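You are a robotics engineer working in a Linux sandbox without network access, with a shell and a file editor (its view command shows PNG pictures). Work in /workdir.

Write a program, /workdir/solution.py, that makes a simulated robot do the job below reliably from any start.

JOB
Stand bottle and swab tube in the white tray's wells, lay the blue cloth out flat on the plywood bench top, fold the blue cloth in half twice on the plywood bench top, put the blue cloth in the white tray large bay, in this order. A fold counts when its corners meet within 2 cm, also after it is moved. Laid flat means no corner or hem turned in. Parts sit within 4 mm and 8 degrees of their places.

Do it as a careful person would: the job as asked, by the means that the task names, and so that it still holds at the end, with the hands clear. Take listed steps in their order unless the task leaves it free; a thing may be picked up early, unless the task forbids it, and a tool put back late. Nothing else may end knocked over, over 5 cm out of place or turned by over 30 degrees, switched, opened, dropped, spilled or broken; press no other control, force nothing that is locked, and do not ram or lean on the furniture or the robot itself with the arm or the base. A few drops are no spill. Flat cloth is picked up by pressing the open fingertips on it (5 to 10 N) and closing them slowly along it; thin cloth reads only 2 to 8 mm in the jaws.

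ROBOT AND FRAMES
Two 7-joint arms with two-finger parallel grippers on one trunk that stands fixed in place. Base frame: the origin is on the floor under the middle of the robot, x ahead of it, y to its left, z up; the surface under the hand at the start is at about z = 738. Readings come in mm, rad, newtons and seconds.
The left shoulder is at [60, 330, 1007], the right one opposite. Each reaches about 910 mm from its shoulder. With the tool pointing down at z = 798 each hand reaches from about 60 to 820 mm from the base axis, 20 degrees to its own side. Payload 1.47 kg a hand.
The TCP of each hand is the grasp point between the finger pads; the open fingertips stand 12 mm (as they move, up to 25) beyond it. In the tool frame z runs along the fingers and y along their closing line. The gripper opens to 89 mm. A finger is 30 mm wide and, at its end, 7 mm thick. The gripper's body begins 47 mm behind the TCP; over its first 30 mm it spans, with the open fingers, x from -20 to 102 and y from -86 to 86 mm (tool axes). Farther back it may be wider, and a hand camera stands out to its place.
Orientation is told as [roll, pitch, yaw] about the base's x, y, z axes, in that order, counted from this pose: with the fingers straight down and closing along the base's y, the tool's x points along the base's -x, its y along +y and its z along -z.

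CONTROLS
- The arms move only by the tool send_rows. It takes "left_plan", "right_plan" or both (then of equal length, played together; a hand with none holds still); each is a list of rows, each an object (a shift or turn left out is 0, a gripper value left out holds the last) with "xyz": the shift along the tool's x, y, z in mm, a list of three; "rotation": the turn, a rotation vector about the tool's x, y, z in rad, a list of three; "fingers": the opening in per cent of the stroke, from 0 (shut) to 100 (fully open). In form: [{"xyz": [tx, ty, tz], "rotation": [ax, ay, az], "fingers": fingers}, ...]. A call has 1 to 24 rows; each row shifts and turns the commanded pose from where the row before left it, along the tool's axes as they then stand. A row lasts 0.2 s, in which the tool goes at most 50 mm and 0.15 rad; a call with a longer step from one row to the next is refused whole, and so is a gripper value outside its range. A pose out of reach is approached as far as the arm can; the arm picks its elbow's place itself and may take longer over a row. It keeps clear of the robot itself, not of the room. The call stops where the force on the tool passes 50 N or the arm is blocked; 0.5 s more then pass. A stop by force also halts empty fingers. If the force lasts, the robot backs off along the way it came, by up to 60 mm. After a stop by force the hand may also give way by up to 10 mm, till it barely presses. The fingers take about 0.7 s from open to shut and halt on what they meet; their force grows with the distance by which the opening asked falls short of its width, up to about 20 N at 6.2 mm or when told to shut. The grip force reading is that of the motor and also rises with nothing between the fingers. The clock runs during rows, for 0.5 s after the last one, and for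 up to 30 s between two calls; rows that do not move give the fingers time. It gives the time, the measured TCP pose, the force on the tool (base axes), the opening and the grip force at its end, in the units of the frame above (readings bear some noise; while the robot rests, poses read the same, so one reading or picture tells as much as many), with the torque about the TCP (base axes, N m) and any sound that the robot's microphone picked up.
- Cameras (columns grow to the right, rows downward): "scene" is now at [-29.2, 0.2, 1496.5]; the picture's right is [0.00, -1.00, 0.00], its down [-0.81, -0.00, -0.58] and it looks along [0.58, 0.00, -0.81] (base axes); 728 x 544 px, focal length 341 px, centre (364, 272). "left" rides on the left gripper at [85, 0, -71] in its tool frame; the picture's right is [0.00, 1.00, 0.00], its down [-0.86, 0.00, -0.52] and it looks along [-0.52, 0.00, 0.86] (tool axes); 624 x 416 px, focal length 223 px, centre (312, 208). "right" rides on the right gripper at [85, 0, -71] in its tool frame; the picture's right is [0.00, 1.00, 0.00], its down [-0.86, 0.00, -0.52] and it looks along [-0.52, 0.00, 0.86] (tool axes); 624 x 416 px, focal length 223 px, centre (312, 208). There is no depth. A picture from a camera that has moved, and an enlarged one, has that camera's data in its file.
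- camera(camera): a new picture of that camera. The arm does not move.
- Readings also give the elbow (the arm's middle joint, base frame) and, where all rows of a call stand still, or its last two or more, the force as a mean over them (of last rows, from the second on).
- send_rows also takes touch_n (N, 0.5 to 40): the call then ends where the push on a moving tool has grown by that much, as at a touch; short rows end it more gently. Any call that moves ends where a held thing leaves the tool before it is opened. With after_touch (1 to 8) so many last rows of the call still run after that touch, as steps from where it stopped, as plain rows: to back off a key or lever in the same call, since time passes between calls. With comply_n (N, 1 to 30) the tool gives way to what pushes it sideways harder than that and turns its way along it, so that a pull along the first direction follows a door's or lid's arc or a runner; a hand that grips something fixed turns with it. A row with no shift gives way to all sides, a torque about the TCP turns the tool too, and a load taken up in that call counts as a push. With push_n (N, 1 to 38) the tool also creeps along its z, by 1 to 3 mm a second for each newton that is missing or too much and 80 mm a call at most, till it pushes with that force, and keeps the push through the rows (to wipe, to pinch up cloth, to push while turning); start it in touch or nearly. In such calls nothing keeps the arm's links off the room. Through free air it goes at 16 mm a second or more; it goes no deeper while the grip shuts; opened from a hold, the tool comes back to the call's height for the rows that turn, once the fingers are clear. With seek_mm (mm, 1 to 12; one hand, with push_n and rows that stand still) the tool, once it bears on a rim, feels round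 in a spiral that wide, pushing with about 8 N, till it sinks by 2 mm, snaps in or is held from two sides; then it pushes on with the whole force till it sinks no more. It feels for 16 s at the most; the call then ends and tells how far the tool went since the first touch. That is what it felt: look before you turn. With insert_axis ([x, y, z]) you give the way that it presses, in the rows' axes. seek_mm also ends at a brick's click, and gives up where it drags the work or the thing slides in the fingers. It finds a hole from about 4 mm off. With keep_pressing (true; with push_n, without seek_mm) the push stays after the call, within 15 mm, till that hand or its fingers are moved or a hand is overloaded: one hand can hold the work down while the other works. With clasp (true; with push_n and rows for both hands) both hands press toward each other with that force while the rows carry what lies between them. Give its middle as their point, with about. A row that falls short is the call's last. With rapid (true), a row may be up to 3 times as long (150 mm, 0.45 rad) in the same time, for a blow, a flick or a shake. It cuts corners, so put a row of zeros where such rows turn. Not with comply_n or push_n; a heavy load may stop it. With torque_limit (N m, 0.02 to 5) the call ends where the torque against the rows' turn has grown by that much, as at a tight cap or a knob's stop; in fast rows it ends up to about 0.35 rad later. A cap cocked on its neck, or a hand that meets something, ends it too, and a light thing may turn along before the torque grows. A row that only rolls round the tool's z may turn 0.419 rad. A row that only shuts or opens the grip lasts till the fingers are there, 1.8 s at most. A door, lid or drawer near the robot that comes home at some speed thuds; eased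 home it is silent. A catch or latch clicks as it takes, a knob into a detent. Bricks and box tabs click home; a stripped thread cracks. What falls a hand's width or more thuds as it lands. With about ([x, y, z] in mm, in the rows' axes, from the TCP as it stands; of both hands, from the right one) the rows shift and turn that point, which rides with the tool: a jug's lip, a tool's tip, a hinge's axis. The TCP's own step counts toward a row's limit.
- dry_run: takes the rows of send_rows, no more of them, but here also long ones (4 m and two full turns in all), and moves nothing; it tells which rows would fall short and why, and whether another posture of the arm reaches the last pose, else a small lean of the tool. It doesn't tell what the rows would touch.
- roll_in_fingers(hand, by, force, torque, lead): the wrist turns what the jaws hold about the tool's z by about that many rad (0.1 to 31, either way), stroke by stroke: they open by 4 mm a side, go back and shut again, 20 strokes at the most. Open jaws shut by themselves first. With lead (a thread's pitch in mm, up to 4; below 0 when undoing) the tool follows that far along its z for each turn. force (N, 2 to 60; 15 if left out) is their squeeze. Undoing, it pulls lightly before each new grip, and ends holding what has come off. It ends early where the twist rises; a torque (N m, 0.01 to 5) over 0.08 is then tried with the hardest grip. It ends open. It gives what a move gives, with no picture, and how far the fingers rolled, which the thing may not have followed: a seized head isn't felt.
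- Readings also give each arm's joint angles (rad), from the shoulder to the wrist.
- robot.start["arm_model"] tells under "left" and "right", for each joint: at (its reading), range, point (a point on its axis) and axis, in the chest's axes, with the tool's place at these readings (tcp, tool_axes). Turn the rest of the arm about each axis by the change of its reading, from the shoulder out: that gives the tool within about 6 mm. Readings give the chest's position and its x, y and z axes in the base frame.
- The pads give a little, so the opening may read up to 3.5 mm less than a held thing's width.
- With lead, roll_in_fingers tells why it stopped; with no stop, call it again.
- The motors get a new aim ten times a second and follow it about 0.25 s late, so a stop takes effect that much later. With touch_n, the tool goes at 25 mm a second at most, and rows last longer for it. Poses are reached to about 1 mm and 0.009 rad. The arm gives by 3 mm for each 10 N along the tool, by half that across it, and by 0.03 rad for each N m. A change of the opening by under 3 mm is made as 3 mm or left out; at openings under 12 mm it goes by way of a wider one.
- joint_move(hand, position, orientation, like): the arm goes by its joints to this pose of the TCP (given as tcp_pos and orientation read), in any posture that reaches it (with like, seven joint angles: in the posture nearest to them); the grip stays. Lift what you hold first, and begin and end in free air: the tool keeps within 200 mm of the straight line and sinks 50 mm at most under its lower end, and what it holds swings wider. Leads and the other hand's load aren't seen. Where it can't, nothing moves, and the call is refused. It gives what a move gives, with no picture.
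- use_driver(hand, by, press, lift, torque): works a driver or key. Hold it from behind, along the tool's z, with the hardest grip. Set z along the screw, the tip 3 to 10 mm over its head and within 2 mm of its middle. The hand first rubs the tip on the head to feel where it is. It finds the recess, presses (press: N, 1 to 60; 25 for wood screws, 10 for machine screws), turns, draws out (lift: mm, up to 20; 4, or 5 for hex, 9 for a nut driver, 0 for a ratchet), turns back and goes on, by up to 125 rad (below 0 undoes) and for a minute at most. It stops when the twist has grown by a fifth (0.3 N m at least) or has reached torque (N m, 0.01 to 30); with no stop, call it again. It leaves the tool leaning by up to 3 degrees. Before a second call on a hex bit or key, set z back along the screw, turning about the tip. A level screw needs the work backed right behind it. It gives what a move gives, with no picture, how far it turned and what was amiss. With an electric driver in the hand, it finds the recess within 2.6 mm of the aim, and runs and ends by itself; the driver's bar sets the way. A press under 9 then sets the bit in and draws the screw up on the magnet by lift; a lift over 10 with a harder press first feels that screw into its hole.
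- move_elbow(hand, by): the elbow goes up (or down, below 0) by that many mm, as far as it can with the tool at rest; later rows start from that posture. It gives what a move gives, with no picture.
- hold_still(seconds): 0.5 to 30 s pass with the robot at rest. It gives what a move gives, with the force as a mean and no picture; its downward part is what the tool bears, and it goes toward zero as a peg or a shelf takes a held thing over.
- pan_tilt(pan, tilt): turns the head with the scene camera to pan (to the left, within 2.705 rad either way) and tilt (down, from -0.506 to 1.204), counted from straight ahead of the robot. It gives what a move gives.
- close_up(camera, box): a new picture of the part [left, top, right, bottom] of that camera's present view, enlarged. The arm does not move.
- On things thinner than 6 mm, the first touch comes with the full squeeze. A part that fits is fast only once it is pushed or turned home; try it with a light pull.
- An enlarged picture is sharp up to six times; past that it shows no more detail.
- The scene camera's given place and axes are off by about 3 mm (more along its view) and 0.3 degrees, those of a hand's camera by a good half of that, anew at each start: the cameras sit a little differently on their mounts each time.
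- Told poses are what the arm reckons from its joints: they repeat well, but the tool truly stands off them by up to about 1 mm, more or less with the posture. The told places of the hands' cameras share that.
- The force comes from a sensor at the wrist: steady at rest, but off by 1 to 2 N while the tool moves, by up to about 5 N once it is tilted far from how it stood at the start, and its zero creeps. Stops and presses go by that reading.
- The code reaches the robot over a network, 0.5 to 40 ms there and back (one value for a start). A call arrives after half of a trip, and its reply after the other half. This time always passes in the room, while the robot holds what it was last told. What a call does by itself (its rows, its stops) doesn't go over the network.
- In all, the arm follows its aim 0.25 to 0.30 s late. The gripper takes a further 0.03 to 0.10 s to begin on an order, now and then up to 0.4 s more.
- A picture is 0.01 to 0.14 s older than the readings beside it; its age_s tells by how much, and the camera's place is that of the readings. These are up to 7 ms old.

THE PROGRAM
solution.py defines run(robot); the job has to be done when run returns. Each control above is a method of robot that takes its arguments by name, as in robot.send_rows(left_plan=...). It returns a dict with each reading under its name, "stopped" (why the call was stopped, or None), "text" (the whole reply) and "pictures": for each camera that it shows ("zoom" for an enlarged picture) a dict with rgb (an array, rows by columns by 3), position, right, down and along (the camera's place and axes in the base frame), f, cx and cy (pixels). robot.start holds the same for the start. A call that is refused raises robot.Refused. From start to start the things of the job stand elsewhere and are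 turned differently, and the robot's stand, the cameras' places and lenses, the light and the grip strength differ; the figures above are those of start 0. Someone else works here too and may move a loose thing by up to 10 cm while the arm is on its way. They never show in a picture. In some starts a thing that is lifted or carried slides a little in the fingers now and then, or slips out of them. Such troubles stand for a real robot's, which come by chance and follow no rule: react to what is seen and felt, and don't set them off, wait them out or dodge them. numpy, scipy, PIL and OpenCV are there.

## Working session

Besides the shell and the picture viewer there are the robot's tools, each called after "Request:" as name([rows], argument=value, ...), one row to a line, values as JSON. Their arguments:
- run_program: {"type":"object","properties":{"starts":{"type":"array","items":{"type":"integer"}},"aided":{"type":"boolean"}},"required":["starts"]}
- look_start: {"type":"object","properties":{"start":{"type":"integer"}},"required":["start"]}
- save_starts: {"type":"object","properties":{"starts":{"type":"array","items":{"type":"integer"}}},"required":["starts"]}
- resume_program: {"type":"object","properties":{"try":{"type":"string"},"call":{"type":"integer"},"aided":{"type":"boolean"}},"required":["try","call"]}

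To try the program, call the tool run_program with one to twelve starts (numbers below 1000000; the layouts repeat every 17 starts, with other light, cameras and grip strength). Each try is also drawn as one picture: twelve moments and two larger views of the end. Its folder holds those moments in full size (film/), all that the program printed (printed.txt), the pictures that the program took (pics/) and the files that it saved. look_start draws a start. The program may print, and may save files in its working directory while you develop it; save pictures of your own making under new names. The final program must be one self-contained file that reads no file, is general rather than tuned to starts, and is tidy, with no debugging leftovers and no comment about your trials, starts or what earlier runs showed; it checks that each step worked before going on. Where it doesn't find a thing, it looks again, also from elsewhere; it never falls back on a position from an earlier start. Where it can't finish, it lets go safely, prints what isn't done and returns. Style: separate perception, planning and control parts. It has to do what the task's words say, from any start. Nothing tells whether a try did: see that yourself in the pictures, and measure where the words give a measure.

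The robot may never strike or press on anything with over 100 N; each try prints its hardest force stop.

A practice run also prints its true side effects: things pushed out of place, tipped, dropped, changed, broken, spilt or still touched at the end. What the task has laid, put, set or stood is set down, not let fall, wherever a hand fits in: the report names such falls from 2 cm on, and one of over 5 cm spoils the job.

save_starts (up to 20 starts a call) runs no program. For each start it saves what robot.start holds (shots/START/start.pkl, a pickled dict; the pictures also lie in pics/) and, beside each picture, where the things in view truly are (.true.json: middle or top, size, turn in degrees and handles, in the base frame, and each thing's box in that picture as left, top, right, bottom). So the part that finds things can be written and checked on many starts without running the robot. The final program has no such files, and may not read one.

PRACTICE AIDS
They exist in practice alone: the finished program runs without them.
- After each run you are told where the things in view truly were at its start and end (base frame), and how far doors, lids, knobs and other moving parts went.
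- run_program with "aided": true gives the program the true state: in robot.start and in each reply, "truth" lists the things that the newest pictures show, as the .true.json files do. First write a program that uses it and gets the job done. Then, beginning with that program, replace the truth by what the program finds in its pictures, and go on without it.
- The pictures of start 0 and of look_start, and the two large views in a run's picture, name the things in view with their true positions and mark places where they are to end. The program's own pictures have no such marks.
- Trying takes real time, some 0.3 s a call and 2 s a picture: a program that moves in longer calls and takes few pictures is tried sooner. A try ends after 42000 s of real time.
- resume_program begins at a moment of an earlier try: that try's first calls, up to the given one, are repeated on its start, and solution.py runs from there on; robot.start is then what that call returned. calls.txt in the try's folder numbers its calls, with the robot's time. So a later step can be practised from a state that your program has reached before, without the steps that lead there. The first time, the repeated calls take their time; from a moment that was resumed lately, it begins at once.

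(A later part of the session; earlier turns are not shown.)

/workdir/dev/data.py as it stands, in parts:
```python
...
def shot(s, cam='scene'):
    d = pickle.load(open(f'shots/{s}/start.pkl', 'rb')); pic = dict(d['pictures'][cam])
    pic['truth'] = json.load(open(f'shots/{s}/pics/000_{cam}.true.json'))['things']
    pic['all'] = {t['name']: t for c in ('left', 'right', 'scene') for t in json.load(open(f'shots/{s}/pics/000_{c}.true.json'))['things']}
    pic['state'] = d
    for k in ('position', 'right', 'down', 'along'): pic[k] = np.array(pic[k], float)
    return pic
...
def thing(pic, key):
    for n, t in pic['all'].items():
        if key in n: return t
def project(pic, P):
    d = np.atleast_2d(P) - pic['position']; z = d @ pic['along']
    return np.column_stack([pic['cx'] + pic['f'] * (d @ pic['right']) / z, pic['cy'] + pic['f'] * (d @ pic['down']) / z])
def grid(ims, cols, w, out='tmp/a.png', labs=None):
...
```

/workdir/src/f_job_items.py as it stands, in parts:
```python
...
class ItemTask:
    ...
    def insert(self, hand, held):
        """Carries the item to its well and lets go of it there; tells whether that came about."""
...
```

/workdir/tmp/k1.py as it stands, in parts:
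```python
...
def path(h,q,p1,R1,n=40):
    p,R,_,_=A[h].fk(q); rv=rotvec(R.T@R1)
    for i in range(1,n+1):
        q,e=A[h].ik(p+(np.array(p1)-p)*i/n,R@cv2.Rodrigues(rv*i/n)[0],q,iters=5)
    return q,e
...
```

```bash
cd /workdir && cat src/f_job_items.py src/z_dev.py dev/mk.sh dev/x2.py dev/lib.py dev/data.py dev/view.py
```

```text
# ======================================================================================
# The job
# ======================================================================================

def note(*words):
    """Progress and findings, for whoever watches the robot."""
    print(*words)


class Workplace:
    """What is known of the bench and the tray; kept up to date from the head camera."""

    def __init__(self, robot):
        self.body = Body(robot)
        self.eyes = Eyes(robot, self.body)
        self.bench = self.tray = None

    def overview(self):
        """A look at the whole bench with the hands out of the way."""
        self.body.park('left', 'right')
        z = self.body.table
        reach = [[x, y, z] for x in (300, 860) for y in (-480, 560)]
        for points in (reach, None, reach):
            view = self.eyes.look('scene', points)
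            tray = find_tray(view, z)
            if tray is not None:
                self.tray = tray
                return view
        if self.tray is None:
            raise Failure('the tray is not in sight')
        return view

    def survey(self):
        """Finds bench and tray, feels the bench's height and checks the hand cameras."""
        body = self.body
        view = self.overview()
        self.find_bench()
        spot = free_spot(view, self.bench, self.tray.place(0, -250), 80)
        heights = []
        for hand in SIDE:
            pose = Pose(spot + UP * 120, tool_axes(-UP, -SIDE[hand] * left_of(AHEAD)))
            body.prepare(hand, [pose])
            body.move(hand, shifted(pose, UP * 60), pose, opening=0, settle=2)
            self.eyes.calibrate(hand)
            body.move(hand, shifted(pose, -UP * (100 - fingertip(0))), step=30)
            if body.touch_down(hand, 42):
                heights.append(body.pose(hand).p[2] - fingertip(0))
            body.park(hand)
        if not heights:
            raise Failure('the bench top could not be felt')
        body.table = min(heights) if np.ptp(heights) > 4 else float(np.mean(heights))
        self.overview()
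        self.find_bench()

    def find_bench(self):
        for _ in range(3):
            self.bench = find_bench(self.eyes.look('scene'), self.body.table, self.tray)
            if self.bench is not None:
                return
        raise Failure('the edges of the plywood top are not in sight')

    def on_bench(self, point):
        ahead, left = self.bench.coordinates(point)
        return -10 < ahead < 750 and -60 < left < 1150


class ItemTask:
    """Stands the bottle or the swab tube in its well."""

    def __init__(self, place, kind):
        self.place, self.body, self.eyes, self.kind = place, place.body, place.eyes, kind
        self.scale = 1.0

    def locate(self):
        view = self.place.overview()
        for _ in range(2):
            item = find_item(view, self.kind, self.body.table, self.place.tray, self.place.on_bench, self.scale)
            if item is not None:
                return view, item
            view = self.eyes.look('scene')
        return view, self.search_by_hand()

    def search_by_hand(self):
        """Looks down on the bench and into the tray with the hand cameras."""
        for hand, point in (('left', self.place.tray.centre), ('right', self.place.bench.place(250, 250))):
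            pose = self.body.arms[hand].staging(Pose(point, tool_axes(-UP, AHEAD)), self.body.table + TRAVEL_HEIGHT)
            self.body.prepare(hand, [pose])
            self.body.move(hand, pose, opening=STROKE, settle=1)
            item = find_item(self.eyes.look(hand), self.kind, self.body.table, self.place.tray,
                             self.place.on_bench, self.scale)
            self.body.park(hand)
            if item is not None:
                return item
        return None

    def is_seated(self, item):
        return item is not None and is_upright(item) and apart(item.foot, self.place.tray.well(self.kind)) < 13

    def run(self):
        for _ in range(10):
            view, item = self.locate()
            if self.is_seated(item):
                return True
            if item is None:
                note(f'The {self.kind.name} is not in sight.')
            elif is_upright(item):
                self.move_to_well(item)
            else:
                self.stand_up(view, item)
        return self.is_seated(self.locate()[1])

    def look_closer(self, hand, item):
        """Finds the item again with the camera of the hand that hovers over it."""
        view = self.eyes.look(hand, cube(middle_of(item, self.kind), 0.5 * self.kind.length + 10))
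        return view, refine_item(view, self.kind, item)

    def take(self, hand, item, grasp, clearance):
        """Lowers the open hand on an item and shuts it; the item in the tool's axes, or None."""
        body, width = self.body, 2 * self.kind.radius * self.scale
        body.move(hand, shifted(grasp, UP * clearance), step=20)
        stopped = body.move(hand, grasp, step=5, touch_n=6)
        if stopped and body.pose(hand).p[2] > grasp.p[2] + 4:
            return None
        body.grip([hand], 0)
        if abs(body.opening(hand) + 1 - width) > 4.5:
            body.grip([hand], width + 16)
            return None
        held = in_tool(item, body.pose(hand))
        axis = unit(held.axis * [1, 0, 1])
        return held._replace(foot=held.foot * [1, 0, 1], axis=axis)

    def check_hold(self, hand, held):
        """The item's place in the hand, taken from a picture if it has slid there."""
        tool = self.body.pose(hand)
        item = in_base(held, tool)
        middle, reach = middle_of(item, self.kind), 0.5 * self.kind.length + 15
        seen = ItemMatcher(self.eyes.look(hand, cube(middle, reach - 15)), self.kind, middle, reach).held(item, tool)
        note('held', in_tool(seen, tool).foot - held.foot, np.degrees(np.cross(item.axis, seen.axis) @ tool.R[:, 1]), seen.score)
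        slid = norm(seen.foot - item.foot) > 5 or norm(seen.axis - item.axis) > 0.1
        return in_tool(seen, tool) if slid and seen.score > 0.3 else held

    def set_down(self, hand, held, spot):
        """Stands the held item on the bench and opens the hand."""
        body = self.body
        pose = carrying(held, spot + UP * 14, UP, level(body.pose(hand).R[:, 1]))
        if not has_slipped(body.move(hand, pose, step=15)):
            body.touch_down(hand, 34)
        self.let_go(hand)

    def let_go(self, hand):
        width = 2 * self.kind.radius * self.scale
        self.body.send({hand: [{'fingers': 100 * (width + extra) / STROKE} for extra in (6, 22)]})

    def stand_up(self, view, item):
        """Takes the lying item, turns it upright and stands it beside the tray."""
        body, kind, place = self.body, self.kind, self.place
        spot = free_spot(view, place.bench, place.tray.place(30, -225), 75)
        plan = plan_uprighting(body.arms, kind, item, spot, body.table)
        if plan is None:
            raise Failure(f'the {kind.name} lies out of reach')
        hand, hover = plan.hand, plan.poses[0]
        body.prepare(hand, plan.poses)
        body.move(hand, body.arms[hand].staging(hover, body.table + 200), hover, opening=2 * kind.radius + 17, settle=1)
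        close_view, item = self.look_closer(hand, item)
        if item is None:
            return
        self.scale = float(np.clip(item.scale, 0.95, 1.05))
        covered = cloth_near(close_view, item.foot + item.axis * kind.length, 22)
        grasp = side_grasp(kind, item)
        held = self.take(hand, item, grasp, 45)
        if held is None:
            return
        grasp = body.pose(hand)
        way_out = [shifted(grasp, UP * 5), shifted(grasp, UP * 8 - item.axis * 50)] if covered else [grasp]
        poses = uprighting_poses(kind, held, way_out[-1], spot, plan.toward)
        if has_slipped(body.move(hand, *way_out, poses[0], step=15) or body.move(hand, *poses[1:], step=30, settle=1)):
            return
        self.set_down(hand, self.check_hold(hand, held), spot)
        body.move(hand, shifted(body.pose(hand), UP * 45 - plan.toward * 60), step=25)

    def move_to_well(self, item):
        """Takes the standing item from above and lowers it into its well."""
        body, kind, tray = self.body, self.kind, self.place.tray
        camera_side, width = -left_of(tray.ahead), 2 * kind.radius * self.scale
        clearance = (kind.length - kind.top_grip) * self.scale + 32
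        grasp = top_grasp(kind, item, camera_side)
        hover = shifted(grasp, UP * (clearance + 25))
        over_well = shifted(grasp, tray.well(kind) - item.foot + UP * 50)
        hand = min(SIDE, key=lambda h: body.arms[h].best_start([hover, grasp, over_well])[1] + (h == 'right'))
        body.prepare(hand, [hover, grasp, over_well])
        body.move(hand, body.arms[hand].staging(hover, body.table + 240), hover, opening=width + 34, settle=1)
        item = self.look_closer(hand, item)[1]
        held = item and self.take(hand, item, top_grasp(kind, item, camera_side), clearance)
        if held is None:
            return
        if not self.insert(hand, held) and body.opening(hand) > kind.radius:
            held = self.check_hold(hand, held)
            pose = carrying(held, at_height(item.foot, body.table + 48), UP, level(body.pose(hand).R[:, 1]))
            body.move(hand, Pose(at_height(body.pose(hand).p, pose.p[2]), pose.R), pose, step=25)
            self.set_down(hand, held, item.foot)
        body.move(hand, shifted(body.pose(hand), UP * clearance), step=20)

    def insert(self, hand, held):
        """Carries the item to its well and lets go of it there; tells whether that came about."""
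        body, kind, tray = self.body, self.kind, self.place.tray
        closing, well = level(body.pose(hand).R[:, 1]), tray.well(kind)

        def over(point, height):
            return carrying(held, at_height(point, body.table + height), UP, closing)

        for _ in range(3):
            path = over(in_base(held, body.pose(hand)).foot, 48), over(well - tray.ahead * 62, 48)
            if has_slipped(body.move(hand, path[0], step=15) or body.move(hand, path[1], step=30, settle=2)):
                return False
            seen = find_well(self.eyes.look(hand, cube(well + UP * 15, 45)), kind, well, tray.scale)
            note('well', seen, well)
            if seen is None:
                return False
            well, held = seen, self.check_hold(hand, held)
            if has_slipped(body.move(hand, over(well, 48), over(well, WELL_TOP + 12), step=20, settle=1)):
                return False
            seat = over(well, TRAY_FLOOR).p[2]
            body.touch_down(hand, WELL_TOP + 16, 2.5)
            note('touch', body.pose(hand).p - over(well, TRAY_FLOOR).p)
            if body.pose(hand).p[2] > seat + 3:
                body.send({hand: [{}, {}]}, push_n=6, seek_mm=6)
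                note('seek', body.pose(hand).p - over(well, TRAY_FLOOR).p)
            if body.opening(hand) < kind.radius:
                return False
            if body.pose(hand).p[2] < seat + 9:
                self.let_go(hand)
                return True
        return False


# ---------------- dev harness
import pickle, time, traceback
np.set_printoptions(precision=1, suppress=True, linewidth=170)
class Spy:
    """Wraps the robot: saves pictures with the truth and logs calls."""
    def __init__(s, robot):
        s.r = robot; s.Refused = robot.Refused; s.k = 0; s.t0 = time.time(); s.truth = robot.start.get('truth'); s.calls = 0
        s.start = dict(robot.start); s.verbose = True; s.tag = ''
        if 'left_tcp_pos' not in s.start: s.start.update(robot.hold_still(seconds=0.5))
        if len(s.start.get('pictures') or {}) < 3: s.start['pictures'] = {c: robot.camera(camera=c)['pictures'][c] for c in ('scene', 'left', 'right')}
        s.start.setdefault('arm_model', MODEL0); s.start.setdefault('chest position', [0, 0, 1006.8])
        s.last = s.start; s.log = open('log.txt', 'w')
    def thing(s, key):
        for t in s.truth or []:
            if key in t['name']: return t
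    def say(s, *a):
        print('[%6.1f %4.0f]' % (s.last.get('time', 0), time.time() - s.t0), *a); print('   >>', *a, file=s.log, flush=True)
    def __getattr__(s, name):
        f = getattr(s.r, name)
        def call(**kw):
            t = time.time(); r = f(**kw); s.calls += 1
            if name in ('camera', 'close_up'):
                cam = kw['camera']; pic = r['pictures'][cam if name == 'camera' else 'zoom']; s.k += 1
                d = dict(pic); d['rgb'] = cv2.imencode('.png', pic['rgb'][:, :, ::-1])[1]
                d['truth'] = s.truth = r.get('truth'); d['state'] = {k: v for k, v in s.last.items() if k not in ('pictures', 'text', 'truth', 'arm_model')}
                d['table'] = getattr(getattr(s, 'body', None), 'table', None)
                pickle.dump(d, open('snap%03d_%s%s.pkl' % (s.k, cam, s.tag), 'wb'))
                print(s.calls, name, cam, 'snap', s.k, 'wall %.1f' % (time.time() - t), file=s.log, flush=True)
            elif 'left_tcp_pos' in r:
                s.last = r
                hands = [h for h in SIDE if h + '_plan' in kw or kw.get('hand') == h]
                print(s.calls, name, 't=%.1f wall %.1f' % (r['time'], time.time() - t), {k: (len(v) if k.endswith('plan') else v) for k, v in kw.items() if k not in ('like', 'orientation', 'position')}, (r['stopped'] or '')[:120], file=s.log)
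                for h in hands: print('      ', h, r[h + '_tcp_pos'], 'F', r[h + '_wrist_force'], 'o', r[h + '_opening'], r[h + '_grasp_force'], 'q', np.round(r[h + '_joint angles'], 1).tolist(), file=s.log)
                for l in r['text'].split('\n'):
                    if any(w in l for w in ('short', 'sound', 'thud', 'left the', 'slid', 'slip')) and 'none' not in l.lower(): print('       !', l[:260], file=s.log)
                s.log.flush()
            return r
        return call
cd /workdir; cat src/[a-y]_*.py dev/model0.py src/z_dev.py dev/$1.py > solution.py; python -m py_compile solution.py; date
def run(robot):
    global note
    spy = Spy(robot); note = spy.say
    place = Workplace(spy); spy.body = place.body
    place.survey(); note('table', place.body.table, spy.thing('bench'), place.eyes.corrections)
    ok = []
    for kind in (BOTTLE, TUBE):
        ok.append(ItemTask(place, kind).run())
    print('RESULT', ok, round(spy.last['time']), 'wall', round(time.time() - spy.t0))
import glob
for f in sorted(glob.glob('/workdir/src/[a-y]_*.py')): exec(compile(open(f).read(), f, 'exec'))
from data import *
np.set_printoptions(precision=1, suppress=True, linewidth=190)
import pickle, json, glob, numpy as np, cv2
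def shot(s, cam='scene'):
    d = pickle.load(open(f'shots/{s}/start.pkl', 'rb')); pic = dict(d['pictures'][cam])
    pic['truth'] = json.load(open(f'shots/{s}/pics/000_{cam}.true.json'))['things']
    pic['all'] = {t['name']: t for c in ('left', 'right', 'scene') for t in json.load(open(f'shots/{s}/pics/000_{c}.true.json'))['things']}
    pic['state'] = d
    for k in ('position', 'right', 'down', 'along'): pic[k] = np.array(pic[k], float)
    return pic
def snap(f):
    d = pickle.load(open(f, 'rb')); d['rgb'] = cv2.imdecode(d['rgb'], 1)[:, :, ::-1].copy(); d['all'] = {t['name']: t for t in d['truth'] or []}; return d
def thing(pic, key):
    for n, t in pic['all'].items():
        if key in n: return t
def project(pic, P):
    d = np.atleast_2d(P) - pic['position']; z = d @ pic['along']
    return np.column_stack([pic['cx'] + pic['f'] * (d @ pic['right']) / z, pic['cy'] + pic['f'] * (d @ pic['down']) / z])
def grid(ims, cols, w, out='tmp/a.png', labs=None):
    h = int(w * max(i.shape[0] / i.shape[1] for i in ims)); res = []
    for n, i in enumerate(ims):
        if i.ndim == 2: i = np.dstack([i] * 3)
        s = w / i.shape[1]; j = cv2.resize(np.ascontiguousarray(i), (w, min(h, int(i.shape[0] * s))), interpolation=cv2.INTER_AREA if s < 1 else cv2.INTER_CUBIC)
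        k = np.zeros((h, w, 3), np.uint8); k[:j.shape[0]] = j
        lab = str(labs[n] if labs else n); cv2.putText(k, lab, (3, 14), 0, 0.45, (0, 0, 0), 3); cv2.putText(k, lab, (3, 14), 0, 0.45, (255, 255, 0), 1); res.append(k)
    while len(res) % cols: res.append(res[0] * 0)
    cv2.imwrite(out, np.vstack([np.hstack(res[i:i + cols]) for i in range(0, len(res), cols)])[:, :, ::-1])
import sys, glob, pickle, cv2, numpy as np, os
def load(f):
    d=pickle.load(open(f,'rb')); d['rgb']=cv2.imdecode(d['rgb'],1)[:,:,::-1].copy(); return d
def project(pic, P):
    d = np.atleast_2d(P) - pic['position']; z = d @ pic['along']
    return np.column_stack([pic['cx'] + pic['f'] * (d @ pic['right']) / z, pic['cy'] + pic['f'] * (d @ pic['down']) / z])
def draw(f):
    d=load(f); im=d['rgb'][:,:,::-1].copy()
    for t in d['truth'] or []:
        if 'own_corners' in t:
            for i,(u,v) in enumerate(project(d,np.array(t['own_corners']))):
                if abs(u)<5000 and abs(v)<5000:
                    cv2.circle(im,(int(u),int(v)),3,(0,0,255),1); cv2.putText(im,str(i),(int(u)+4,int(v)-4),0,0.5,(0,0,255),1)
    return im
def grid(ims,labs,cols,w,out):
    h=int(w*max(i.shape[0]/i.shape[1] for i in ims)); res=[]
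    for lab,i in zip(labs,ims):
        s=w/i.shape[1]; j=cv2.resize(i,(w,min(h,int(i.shape[0]*s))),interpolation=cv2.INTER_AREA if s<1 else cv2.INTER_CUBIC)
        k=np.zeros((h,w,3),np.uint8); k[:j.shape[0]]=j
        cv2.putText(k,lab,(3,14),0,0.45,(0,0,0),3); cv2.putText(k,lab,(3,14),0,0.45,(0,255,255),1); res.append(k)
    while len(res)%cols: res.append(res[0]*0)
    cv2.imwrite(out,np.vstack([np.hstack(res[i:i+cols]) for i in range(0,len(res),cols)]))
if __name__=='__main__':
    cols,w=int(sys.argv[1]),int(sys.argv[2])
    fs=sys.argv[3:] or sorted(glob.glob(sorted(glob.glob('runs/*'))[-1]+'/**/snap*.pkl',recursive=True))
    grid([draw(f) for f in fs],[f.split('/')[1][:3]+' '+os.path.basename(f)[4:-4] for f in fs],cols,w,'tmp/a.png')
```

```bash
cd /workdir && cat dev/base2.py dev/e10.py dev/e11.py; ls runs | tr '\n' ' '; python - <<'E'
import sys; sys.path.insert(0,'dev')
from data import *
import json
p=shot(0); print(json.dumps(thing(p,'cloth')))
E
```

```text
import pickle
SIDE = {'left': 1, 'right': -1}
class Ctl2(Ctl):
    def __init__(s, robot):
        super().__init__(robot)
        m = robot.start.get('arm_model', MODEL0)
        s.arm = {h: Arm(m[h], np.array([0, 0, 1006.8])) for h in SIDE}
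        if 'left_tcp_pos' not in s.last: s.take(robot.hold_still(seconds=0.5))
        s.k = 0
    def posture(s, h, p, R):
        p = np.array(p, float); w = p - 247 * R[:, 2]
        head = np.arctan2(330 - SIDE[h] * w[1], w[0] - 60)
        like = np.array([head - 0.6, 0.4, 0.6, 1.8, 0, 1.2, 0])
        best = None
        for q5 in (0, 1.3, -1.3):
            for q7 in (-2, 0, 2):
                q0 = like.copy(); q0[4] = q5; q0[6] = q7
                q, e = s.arm[h].ik(p, R, q0, like)
                cost = e * 10 + abs(q[4]) * 0.5 + abs(q[6]) * 0.2 + abs(q[2] - 0.6) + 2 * max(0, -q[5])
                if best is None or cost < best[0]: best = (cost, q, e)
        return best[1], best[2]
    def jump(s, h, p, R):
        q, e = s.posture(h, p, R)
        if e > 2: print('ik error', e)
        return s.take(s.r.joint_move(hand=h, position=[float(v) for v in p], orientation=rpy(R).tolist(), like=q.tolist()))
    def snap(s, cam, box=None, tag=''):
        r = s.r.camera(camera=cam) if box is None else s.r.close_up(camera=cam, box=[int(v) for v in box])
        pic = r['pictures'][cam if box is None else 'zoom']
        s.k += 1
        d = dict(pic); d['rgb'] = cv2.imencode('.png', pic['rgb'][:, :, ::-1])[1]
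        d['truth'] = r.get('truth'); d['state'] = {k: v for k, v in s.last.items() if k not in ('pictures', 'text', 'truth')}
        pickle.dump(d, open('snap%03d_%s%s.pkl' % (s.k, cam, tag), 'wb'))
        s.truth = r.get('truth')
        return pic
    def corners(s):
        return np.array(cl({'truth': s.truth or []})['own_corners'])
np.set_printoptions(precision=1, suppress=True, linewidth=150)
def tip(w): return float(np.interp(w, [0, 20, 40, 62, 89], [25.3, 26, 24.7, 21.2, 12.8]))
def unit(v):
    v = np.array(v, float); return v / np.linalg.norm(v)
def flat(v): return unit([v[0], v[1], 0])
def down_tool(close_dir, cam_hint):
    x = np.cross([0, 0, 1], close_dir)
    return frame([0, 0, -1], x if x @ np.array(cam_hint) > 0 else -x)
def turn(axis, a): return Rot.from_rotvec(unit(axis) * a).as_matrix()
UP = np.array([0, 0, 1.0])
def follow(c, paths, fingers=None, step=40, ang=0.13, **kw):
    """paths: {hand: [(p,R) or (p,R,fingers)...]} same length"""
    cur = {h: c.pose(h) for h in paths}; plans = {h: [] for h in paths}
    for k in range(len(next(iter(paths.values())))):
        n = 1
        for h in paths:
            p, R = paths[h][k][:2]
            n = max(n, int(np.ceil(np.linalg.norm(p - cur[h][0]) / step)), int(np.ceil(Rot.from_matrix(cur[h][1].T @ R).magnitude() / ang)))
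        for h in paths:
            p, R = paths[h][k][:2]; f = paths[h][k][2] if len(paths[h][k]) > 2 else fingers
            plans[h] += c.rows(cur[h][0], cur[h][1], p, R, n, f); cur[h] = (np.array(p, float), R)
    n = len(next(iter(plans.values())))
    for i in range(0, n, 24):
        rep = c.take(c.r.send_rows(**{h + '_plan': pl[i:i + 24] for h, pl in plans.items()}, **kw))
        if rep['stopped']: print('stopped', rep['stopped']); break
    for h in paths:
        e = np.linalg.norm(c.pose(h)[0] - cur[h][0])
        if e > 7: print('SHORT', h, e, [l for l in rep['text'].split(chr(10)) if 'short' in l])
    return rep
def pinch(c, G, w, Z, force=7):
    G = {h: (np.array([P[0], P[1], Z + 1.5 + tip(w)]), R) for h, (P, R) in G.items()}
    follow(c, {h: [(P + [0,0,25], R), (P + [0,0,1], R)] for h, (P, R) in G.items()}, fingers=w / 0.89)
    r = c.take(c.r.send_rows(**{h + '_plan': [{}, {}, {'fingers': 0}] for h in G}, push_n=force))
    r = c.take(c.r.send_rows(**{h + '_plan': [{'fingers': 0}] for h in G}))
    print('pinched', r['time'], [(r[h + '_opening'], r[h + '_grasp_force'], r[h + '_wrist_force'][2]) for h in G])
BOX = [250, 170, 490, 350]
Z = 738.0
def pair_pose(mid, ang, W, h, inward, tilt=0.0):
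    out = {}
    for hand, s in SIDE.items():
        o = s * np.array([-np.sin(ang), np.cos(ang), 0])
        R = frame(-UP * np.cos(tilt) - o * np.sin(tilt), -o if inward else o)
        t = np.array([mid[0], mid[1], Z + h]) + o * W / 2
        out[hand] = (t - R[:, 2] * 25.3, R)
    return out
def pinch2(c, G, w, Zs, force=7, stop=12):
    G = {h: (np.array([P[0], P[1], Zs + 1.5 + tip(w) * -R[2, 2] + 15 * abs(R[2, 0])]), R) for h, (P, R) in G.items()}
    follow(c, {h: [(P + [0,0,25], R), (P + [0,0,1], R)] for h, (P, R) in G.items()}, fingers=w / 0.89)
    t0 = c.last['time']
    r = c.take(c.r.send_rows(**{h + '_plan': [{}, {}, {'fingers': stop / 0.89}] for h in G}, push_n=force))
    print('closed', r['time'] - t0, [(r[h + '_opening'], r[h + '_grasp_force'], r[h + '_wrist_force'][2], r[h + '_tcp_pos'][2]) for h in G])
    r = c.take(c.r.send_rows(**{h + '_plan': [{'xyz': [0,0,-0.25 * force]}, {'xyz': [0,0,-0.01]}, {'fingers': 0}] for h in G}))
    print('pinched', r['time'] - t0, [(r[h + '_opening'], r[h + '_grasp_force'], r[h + '_wrist_force'][2], r[h + '_tcp_pos'][2]) for h in G])
class Ctl3(Ctl2):
    def pair(c, pts, W, inward, tilt=0.0, **kw):
        P = [pair_pose(p[0], p[1], W, p[2], inward, tilt) for p in pts]
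        return follow(c, {h: [q[h] + tuple(p[3:]) for p, q in zip(pts, P)] for h in SIDE}, **kw)
    def report(c, box=BOX):
        c.snap('scene', box); t = cl({'truth': c.truth}); C = c.corners()
        D = np.linalg.norm(C[:, None] - C[None], axis=2)
        print(c.last['time'], C.astype(int).tolist(), t['lies_open'], t['top_z'], 'd01 02 03 12 13 23', np.round(D[np.triu_indices(4, 1)]), [(c.last[h + '_opening'], c.last[h + '_grasp_force']) for h in SIDE])
        return C, np.array(t['corners'])
Z = 738.0
def pair_pose(mid, ang, W, h, inward, tilt=0.0):
    """mid xy, ang: yaw of the line from base y, h fingertip height"""
    out = {}
    for hand, s in SIDE.items():
        o = s * np.array([-np.sin(ang), np.cos(ang), 0])
        R = frame(-UP * np.cos(tilt) - o * np.sin(tilt), -o if inward else o)
        t = np.array([mid[0], mid[1], Z + h]) + o * W / 2
        out[hand] = (t - R[:, 2] * 25.3, R)
    return out
def run(robot):
    c = Ctl2(robot); X = np.array([1.0, 0, 0])
    def pair(pts, W, inward, tilt=0.0, **kw):
        P = [pair_pose(p[0], p[1], W, p[2], inward, tilt) for p in pts]
        return follow(c, {h: [q[h] + tuple(p[3:]) for p, q in zip(pts, P)] for h in SIDE}, **kw)
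    def report():
        c.snap('scene', BOX); t = cl({'truth': c.truth}); C = c.corners()
        print(c.last['time'], C.tolist(), t['corners'], t['lies_open'], t['top_z']); print(np.round(np.linalg.norm(C[:, None] - C[None], axis=2)))
        return C, np.array(t['corners'])
    C, O = report()
    a = C[3] + flat(C[0] - C[3]) * 165; b = C[2] + flat(C[1] - C[2]) * 165
    e = flat(a - b); ang = np.arctan2(-e[0], e[1]); W = np.linalg.norm(a - b) - 44; mid = (a + b) / 2
    pair([(mid, ang, 40)], W, True)
    pinch(c, pair_pose(mid, ang, W, 0, True), 46, Z); report()
    W -= 2
    pair([(mid, ang, 100), (mid, ang, 190)], W, True, step=25, fingers=0); report()
    A1 = 1.05; n = np.array([np.cos(A1), np.sin(A1), 0]); M = np.array([500, -20, 0])
    pair([(M + n * 110, A1, 190)], W, True, step=25, fingers=0)
    pair([(M + n * 60, A1, 150), (M - n * 50, A1, 45), (M - n * 82, A1, 15)], W, True, step=20, fingers=0)
    pair([(M - n * 92, A1, 15, 30), (M - n * 96, A1, 15, 40), (M - n * 105, A1, 60, 40), (M - n * 105, A1, 130, 40)], W, True, step=20)
    show(c.move({'left': ([450, 220, 950], rot(yaw=np.pi)), 'right': ([450, -260, 950], rot(yaw=-np.pi))}))
    C, O = report()
    n = flat(O.mean(0) * 0 + n); e = np.cross(UP, n)
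    s = O @ e; lo = O[np.argsort(s)[:2]]; hi = O[np.argsort(s)[2:]]
    lo = lo[np.argsort(lo @ n)]; hi = hi[np.argsort(hi @ n)]
    b = (lo[0] + hi[0]) / 2; a = (lo[1] + hi[1]) / 2
    e = flat(a - b); ang = np.arctan2(-e[0], e[1]); W = np.linalg.norm(a - b) - 36; mid = (a + b) / 2; T = 0.18
    print(ang, W)
    pair([(mid, ang, 120)], W + 120, False, T); pair([(mid, ang, 40)], W, False, T)
    G = pair_pose(mid, ang, W, 0, False, T); pinch(c, G, 46, Z + 3.5); report()
    pair([(mid, ang, 100), (mid, ang, 190)], W, False, T, step=25, fingers=0); report()
    n = X; M = np.array([480, 0, 0])
    pair([(M + n * 110, 0, 190)], W, False, T, step=25, fingers=0)
    pair([(M + n * 60, 0, 150), (M - n * 50, 0, 48), (M - n * 82, 0, 18)], W, False, T, step=20, fingers=0)
    pair([(M - n * 92, 0, 18, 30), (M - n * 96, 0, 18, 40), (M - n * 105, 0, 60, 40), (M - n * 105, 0, 130, 40)], W, False, T, step=20)
    show(pair([(M, 0, 200)], 420, False, T))
    C, O = report()
    c.snap('left'); c.snap('right')
def run(robot):
    c = Ctl3(robot); X = np.array([1.0, 0, 0])
    C, O = c.report()
    A1 = 1.05; n = np.array([np.cos(A1), np.sin(A1), 0]); e = np.cross(UP, n)
    s = O @ e; lo = O[np.argsort(s)[:2]]; hi = O[np.argsort(s)[2:]]
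    lo = lo[np.argsort(lo @ n)]; hi = hi[np.argsort(hi @ n)]
    b = (lo[0] + hi[0]) / 2; a = (lo[1] + hi[1]) / 2
    e = flat(a - b); ang = np.arctan2(-e[0], e[1]); W = np.linalg.norm(a - b) - 44; mid = (a + b) / 2; T = 0.16
    c.pair([(mid, ang, 120)], W + 120, False, T); c.pair([(mid, ang, 40)], W, False, T)
    G = pair_pose(mid, ang, W, 0, False, T); pinch2(c, G, 64, Z + 2.5, 10); c.report(); c.snap('left', [212,150,412,300]); c.snap('right', [212,150,412,300])
    c.pair([(mid, ang, 100), (mid, ang, 190)], W, False, T, step=25, fingers=0); c.report(); c.snap('left', [212,100,412,300]); c.snap('right', [212,100,412,300])
    n = X; M = np.array([480, 0, 0])
    c.pair([(M + n * 110, 0, 190)], W, False, T, step=25, fingers=0); c.report()
    c.pair([(M + n * 60, 0, 150), (M - n * 50, 0, 48), (M - n * 82, 0, 18)], W, False, T, step=20, fingers=0)
    c.pair([(M - n * 92, 0, 18, 30), (M - n * 96, 0, 18, 40), (M - n * 105, 0, 60, 40), (M - n * 105, 0, 130, 40)], W, False, T, step=20)
    c.pair([(M, 0, 200)], 420, False, T)
    C, O = c.report()
003_start0 004_start0 005_start0 006_start0 007_start0 008_start0 009_start0 010_start0 011_start0 012_start0 013_start0 014_start0 014_start1 014_start4 014_start6 017_start0 017_start1 017_start10 017_start13 017_start2 017_start3 017_start4 017_start5 017_start6 017_start7 017_start8 017_start9 {"name": "blue cloth", "centre": [565.0, -233.0, 760.0], "corners": [[501.0, -145.0, 750.0], [493.0, -328.0, 752.0], [686.0, -295.0, 739.0], [611.0, -174.0, 756.0]], "top_z": 804.0, "own_corners": [[686.0, -295.0, 739.0], [641.0, -213.0, 739.0], [492.0, -171.0, 742.0], [517.0, -290.0, 759.0]], "lies_open": 0.27, "box": [413, 225, 489, 289]}
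```

```bash
cd /workdir && python - <<'E'
import sys; sys.path.insert(0,'dev')
from data import *
ims=[]
for s in range(17):
    p=shot(s); im=p['rgb'].copy(); t=thing(p,'cloth')
    c=np.array(t['own_corners']); uv=project(p,c)
    im=cv2.resize(im,None,fx=3,fy=3,interpolation=cv2.INTER_CUBIC)
    for i,(u,v) in enumerate(uv*3): cv2.circle(im,(int(u),int(v)),3,(255,0,0),1)
    m=project(p,np.array([[540,-30,738]]))[0]*3
    ims.append(im[int(m[1])-230:int(m[1])+330,int(m[0])-640:int(m[0])+600])
grid(ims,3,620)
E
```

```text
(no output)
```

View /workdir/tmp/a.png

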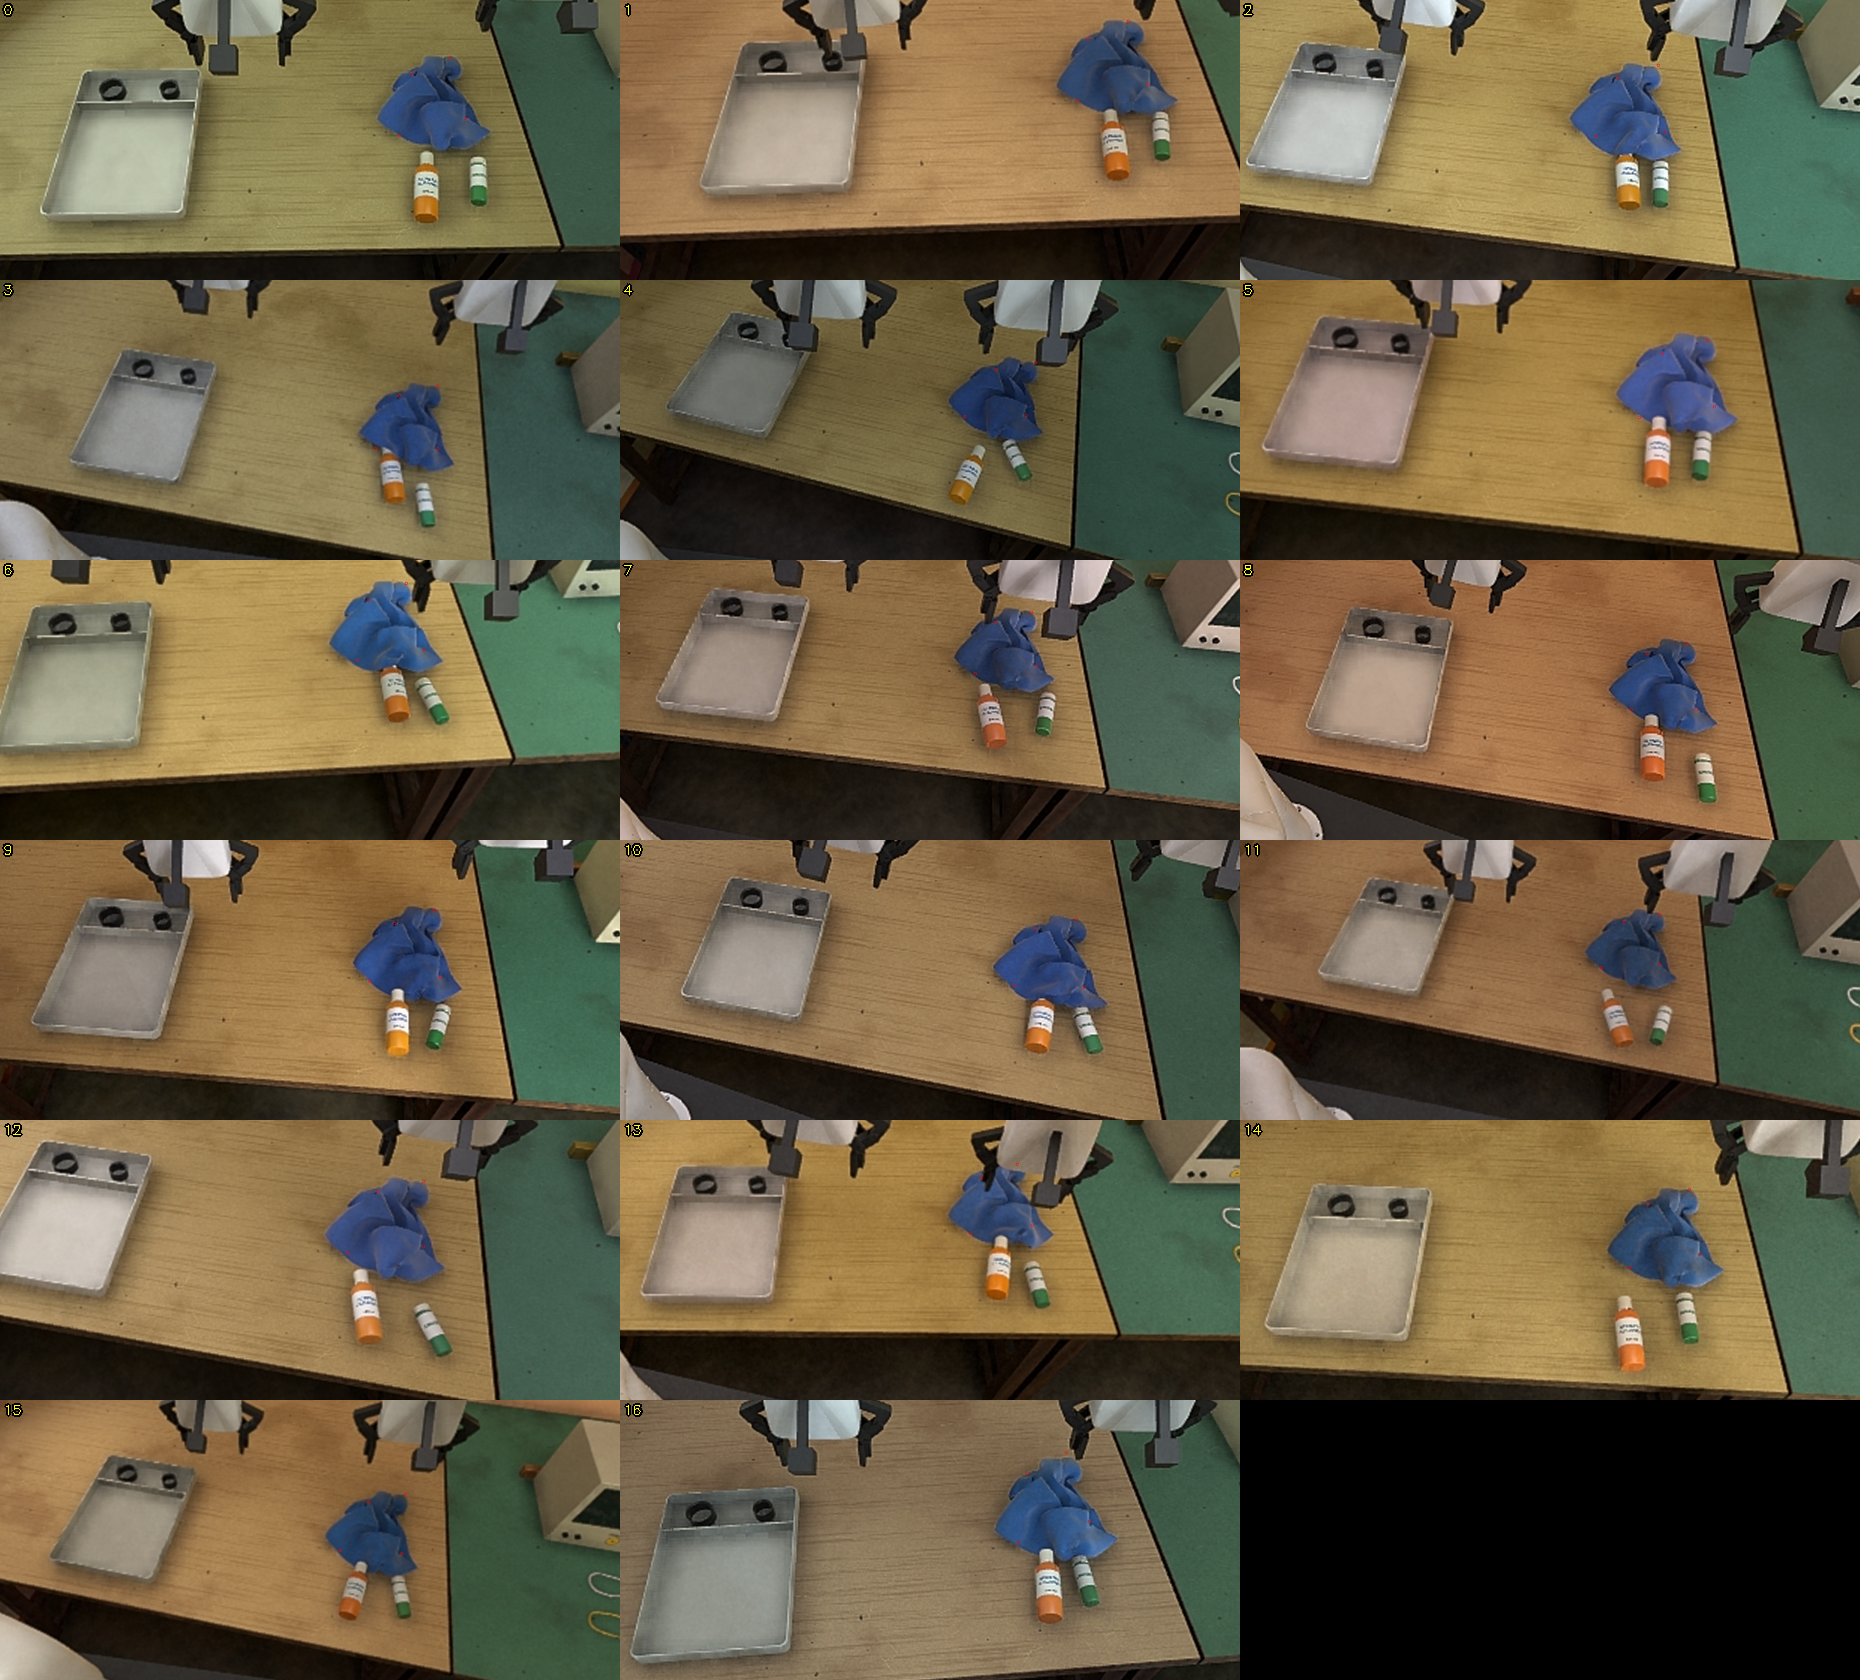

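```bash
cd /workdir && which gcc cc g++ clang tcc; grep -n -A60 "snap 7 " runs/017_start10/log.txt | cut -c1-170 | head -50; ls runs/017_start10 | head -30 | tr '\n' ' '; python dev/view.py 3 600 runs/017_start10/snap00[89]* runs/017_start10/snap010* runs/017_start2/snap00[89]* runs/017_start2/snap010*
```

```text
31:18 close_up scene snap 7 wall 0.5
32-19 send_rows t=33.3 wall 3.6 {'right_plan': 22} 
33-       right [461.5, -221.4, 838.3] F [1.0, -0.6, 1.1] o 53.1 0.0 q [2.5, -1.3, -1.8, 1.5, -0.7, 2.0, -2.2]
34-20 close_up right snap 8 wall 0.5
35-21 send_rows t=34.4 wall 0.8 {'right_plan': 2} 
36-       right [458.6, -218.0, 814.9] F [1.1, -0.8, 0.6] o 53.1 0.0 q [2.5, -1.4, -1.8, 1.5, -0.7, 2.0, -2.2]
37-22 send_rows t=37.0 wall 5.9 {'right_plan': 10, 'touch_n': 6} 
38-       right [459.9, -219.4, 769.2] F [0.7, -0.9, 1.3] o 53.1 0.0 q [2.5, -1.4, -1.8, 1.5, -0.8, 1.9, -2.3]
39-23 send_rows t=38.5 wall 7.0 {'right_plan': 1} 
40-       right [460.0, -219.4, 769.3] F [0.7, -1.2, 1.4] o 33.9 27.1 q [2.5, -1.4, -1.8, 1.5, -0.8, 1.9, -2.3]
41-24 send_rows t=40.6 wall 10.1 {'right_plan': 8} 
42-       right [409.4, -217.1, 813.9] F [0.4, -0.6, 0.1] o 33.9 27.4 q [2.3, -1.4, -1.7, 1.7, -0.7, 1.9, -2.2]
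43-25 send_rows t=43.8 wall 12.5 {'right_plan': 13} 
44-       right [485.7, 86.5, 833.3] F [-0.4, 0.8, -2.8] o 33.9 27.0 q [2.8, -1.0, -1.8, 2.1, -2.0, 1.1, -1.4]
45-26 close_up right snap 9 wall 0.5
46-   >> held [-1.6  0.   1.1] -0.6833684855844824 0.6267787609469091
47-27 send_rows t=44.7 wall 3.6 {'right_plan': 1} 
48-       right [486.0, 85.5, 824.0] F [-0.5, 1.3, -2.0] o 33.9 27.7 q [2.9, -1.0, -1.8, 2.1, -2.0, 1.1, -1.4]
49-28 send_rows t=46.7 wall 8.7 {'right_plan': 12, 'touch_n': 3.0} stopped in row 7 (right hand): the force on the tool changed by as much as was asked; the commanded pos
50-       right [487.4, 85.6, 811.0] F [-0.5, 0.7, -0.7] o 33.9 27.4 q [2.9, -1.1, -1.8, 2.1, -2.0, 1.1, -1.4]
51-29 send_rows t=48.0 wall 6.4 {'right_plan': 2} 
52-       right [487.0, 85.2, 810.6] F [-0.4, 1.2, -1.6] o 58.4 0.1 q [2.9, -1.1, -1.8, 2.1, -2.0, 1.1, -1.4]
53-30 send_rows t=49.3 wall 4.4 {'right_plan': 3} 
54-       right [428.9, 68.9, 855.8] F [-0.9, 1.3, -0.9] o 58.4 0.1 q [2.8, -0.9, -1.7, 2.3, -1.9, 1.2, -1.3]
55-31 send_rows t=50.7 wall 1.9 {'right_plan': 4} 
56-       right [429.6, 69.0, 1010.0] F [-0.3, 1.1, -1.1] o 58.4 0.0 q [2.6, -0.9, -1.3, 2.2, -1.5, 1.3, -1.6]
57-32 send_rows t=55.0 wall 2.9 {'right_plan': 19} 
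58-       right [329.2, -480.2, 1009.4] F [0.2, 0.3, 0.4] o 58.4 0.1 q [1.1, -1.5, -0.8, 2.3, -0.9, 2.0, -0.3]
59-33 close_up scene snap 10 wall 0.9
60-34 send_rows t=58.5 wall 2.1 {'left_plan': 13} 
61-       left [500.4, 87.7, 915.1] F [-0.2, 0.1, 0.2] o 70.1 0.2 q [0.6, 0.2, -0.1, 2.0, 0.0, 1.0, -1.0]
62-35 close_up left snap 11 wall 0.4
63-36 send_rows t=60.0 wall 0.9 {'left_plan': 4} 
64-       left [500.3, 88.5, 1010.0] F [0.0, 0.1, -0.2] o 70.1 0.0 q [0.6, 0.1, -0.1, 1.8, 0.0, 1.2, -0.9]
65-37 send_rows t=62.5 wall 1.6 {'left_plan': 10} 
66-       left [329.1, 479.7, 1009.3] F [-0.1, -0.1, 0.0] o 70.1 0.2 q [0.1, -0.7, -0.5, 2.4, -0.3, 1.3, -1.0]
67-38 close_up scene snap 12 wall 0.8
68-39 send_rows t=66.0 wall 2.0 {'left_plan': 13} 
69-       left [500.2, 88.6, 913.4] F [-0.1, -0.1, 0.2] o 70.1 0.0 q [0.6, 0.2, -0.1, 2.0, 0.0, 1.0, -1.0]
70-40 close_up left snap 13 wall 0.6
71-41 send_rows t=67.5 wall 0.9 {'left_plan': 4} 
72-       left [500.2, 88.1, 1011.0] F [-0.1, 0.1, 0.1] o 70.1 0.1 q [0.6, 0.1, -0.1, 1.8, 0.0, 1.2, -1.0]
73-42 send_rows t=70.1 wall 1.7 {'left_plan': 10} 
74-       left [329.2, 480.6, 1010.1] F [0.0, 0.2, 0.1] o 70.1 0.1 q [0.1, -0.7, -0.5, 2.4, -0.3, 1.3, -1.0]
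75-43 close_up scene snap 14 wall 0.7
76-44 send_rows t=73.5 wall 2.0 {'left_plan': 13} 
77-       left [499.4, 87.1, 912.1] F [-0.2, 0.1, 0.1] o 70.1 0.2 q [0.6, 0.2, -0.1, 2.0, 0.0, 1.0, -0.9]
78-45 close_up left snap 15 wall 0.6
79-46 send_rows t=75.0 wall 0.9 {'left_plan': 4} 
80-       left [499.6, 88.5, 1010.0] F [0.2, 0.0, -0.6] o 70.1 0.0 q [0.6, 0.1, -0.1, 1.8, -0.0, 1.2, -0.9]
calls.txt film.png log.txt printed.txt snap001_scene.pkl snap002_scene.pkl snap003_left.pkl snap004_right.pkl snap005_scene.pkl snap006_scene.pkl snap007_scene.pkl snap008_right.pkl snap009_right.pkl snap010_scene.pkl snap011_left.pkl snap012_scene.pkl snap013_left.pkl snap014_scene.pkl snap015_left.pkl snap016_scene.pkl snap017_left.pkl snap018_scene.pkl snap019_left.pkl snap020_scene.pkl snap021_left.pkl snap022_scene.pkl snap023_left.pkl snap024_scene.pkl snap025_left.pkl snap026_scene.pkl which: no gcc in (/usr/local/sbin:/usr/local/bin:/usr/sbin:/usr/bin:/sbin:/bin)
which: no cc in (/usr/local/sbin:/usr/local/bin:/usr/sbin:/usr/bin:/sbin:/bin)
which: no g++ in (/usr/local/sbin:/usr/local/bin:/usr/sbin:/usr/bin:/sbin:/bin)
which: no clang in (/usr/local/sbin:/usr/local/bin:/usr/sbin:/usr/bin:/sbin:/bin)
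which: no tcc in (/usr/local/sbin:/usr/local/bin:/usr/sbin:/usr/bin:/sbin:/bin)
```

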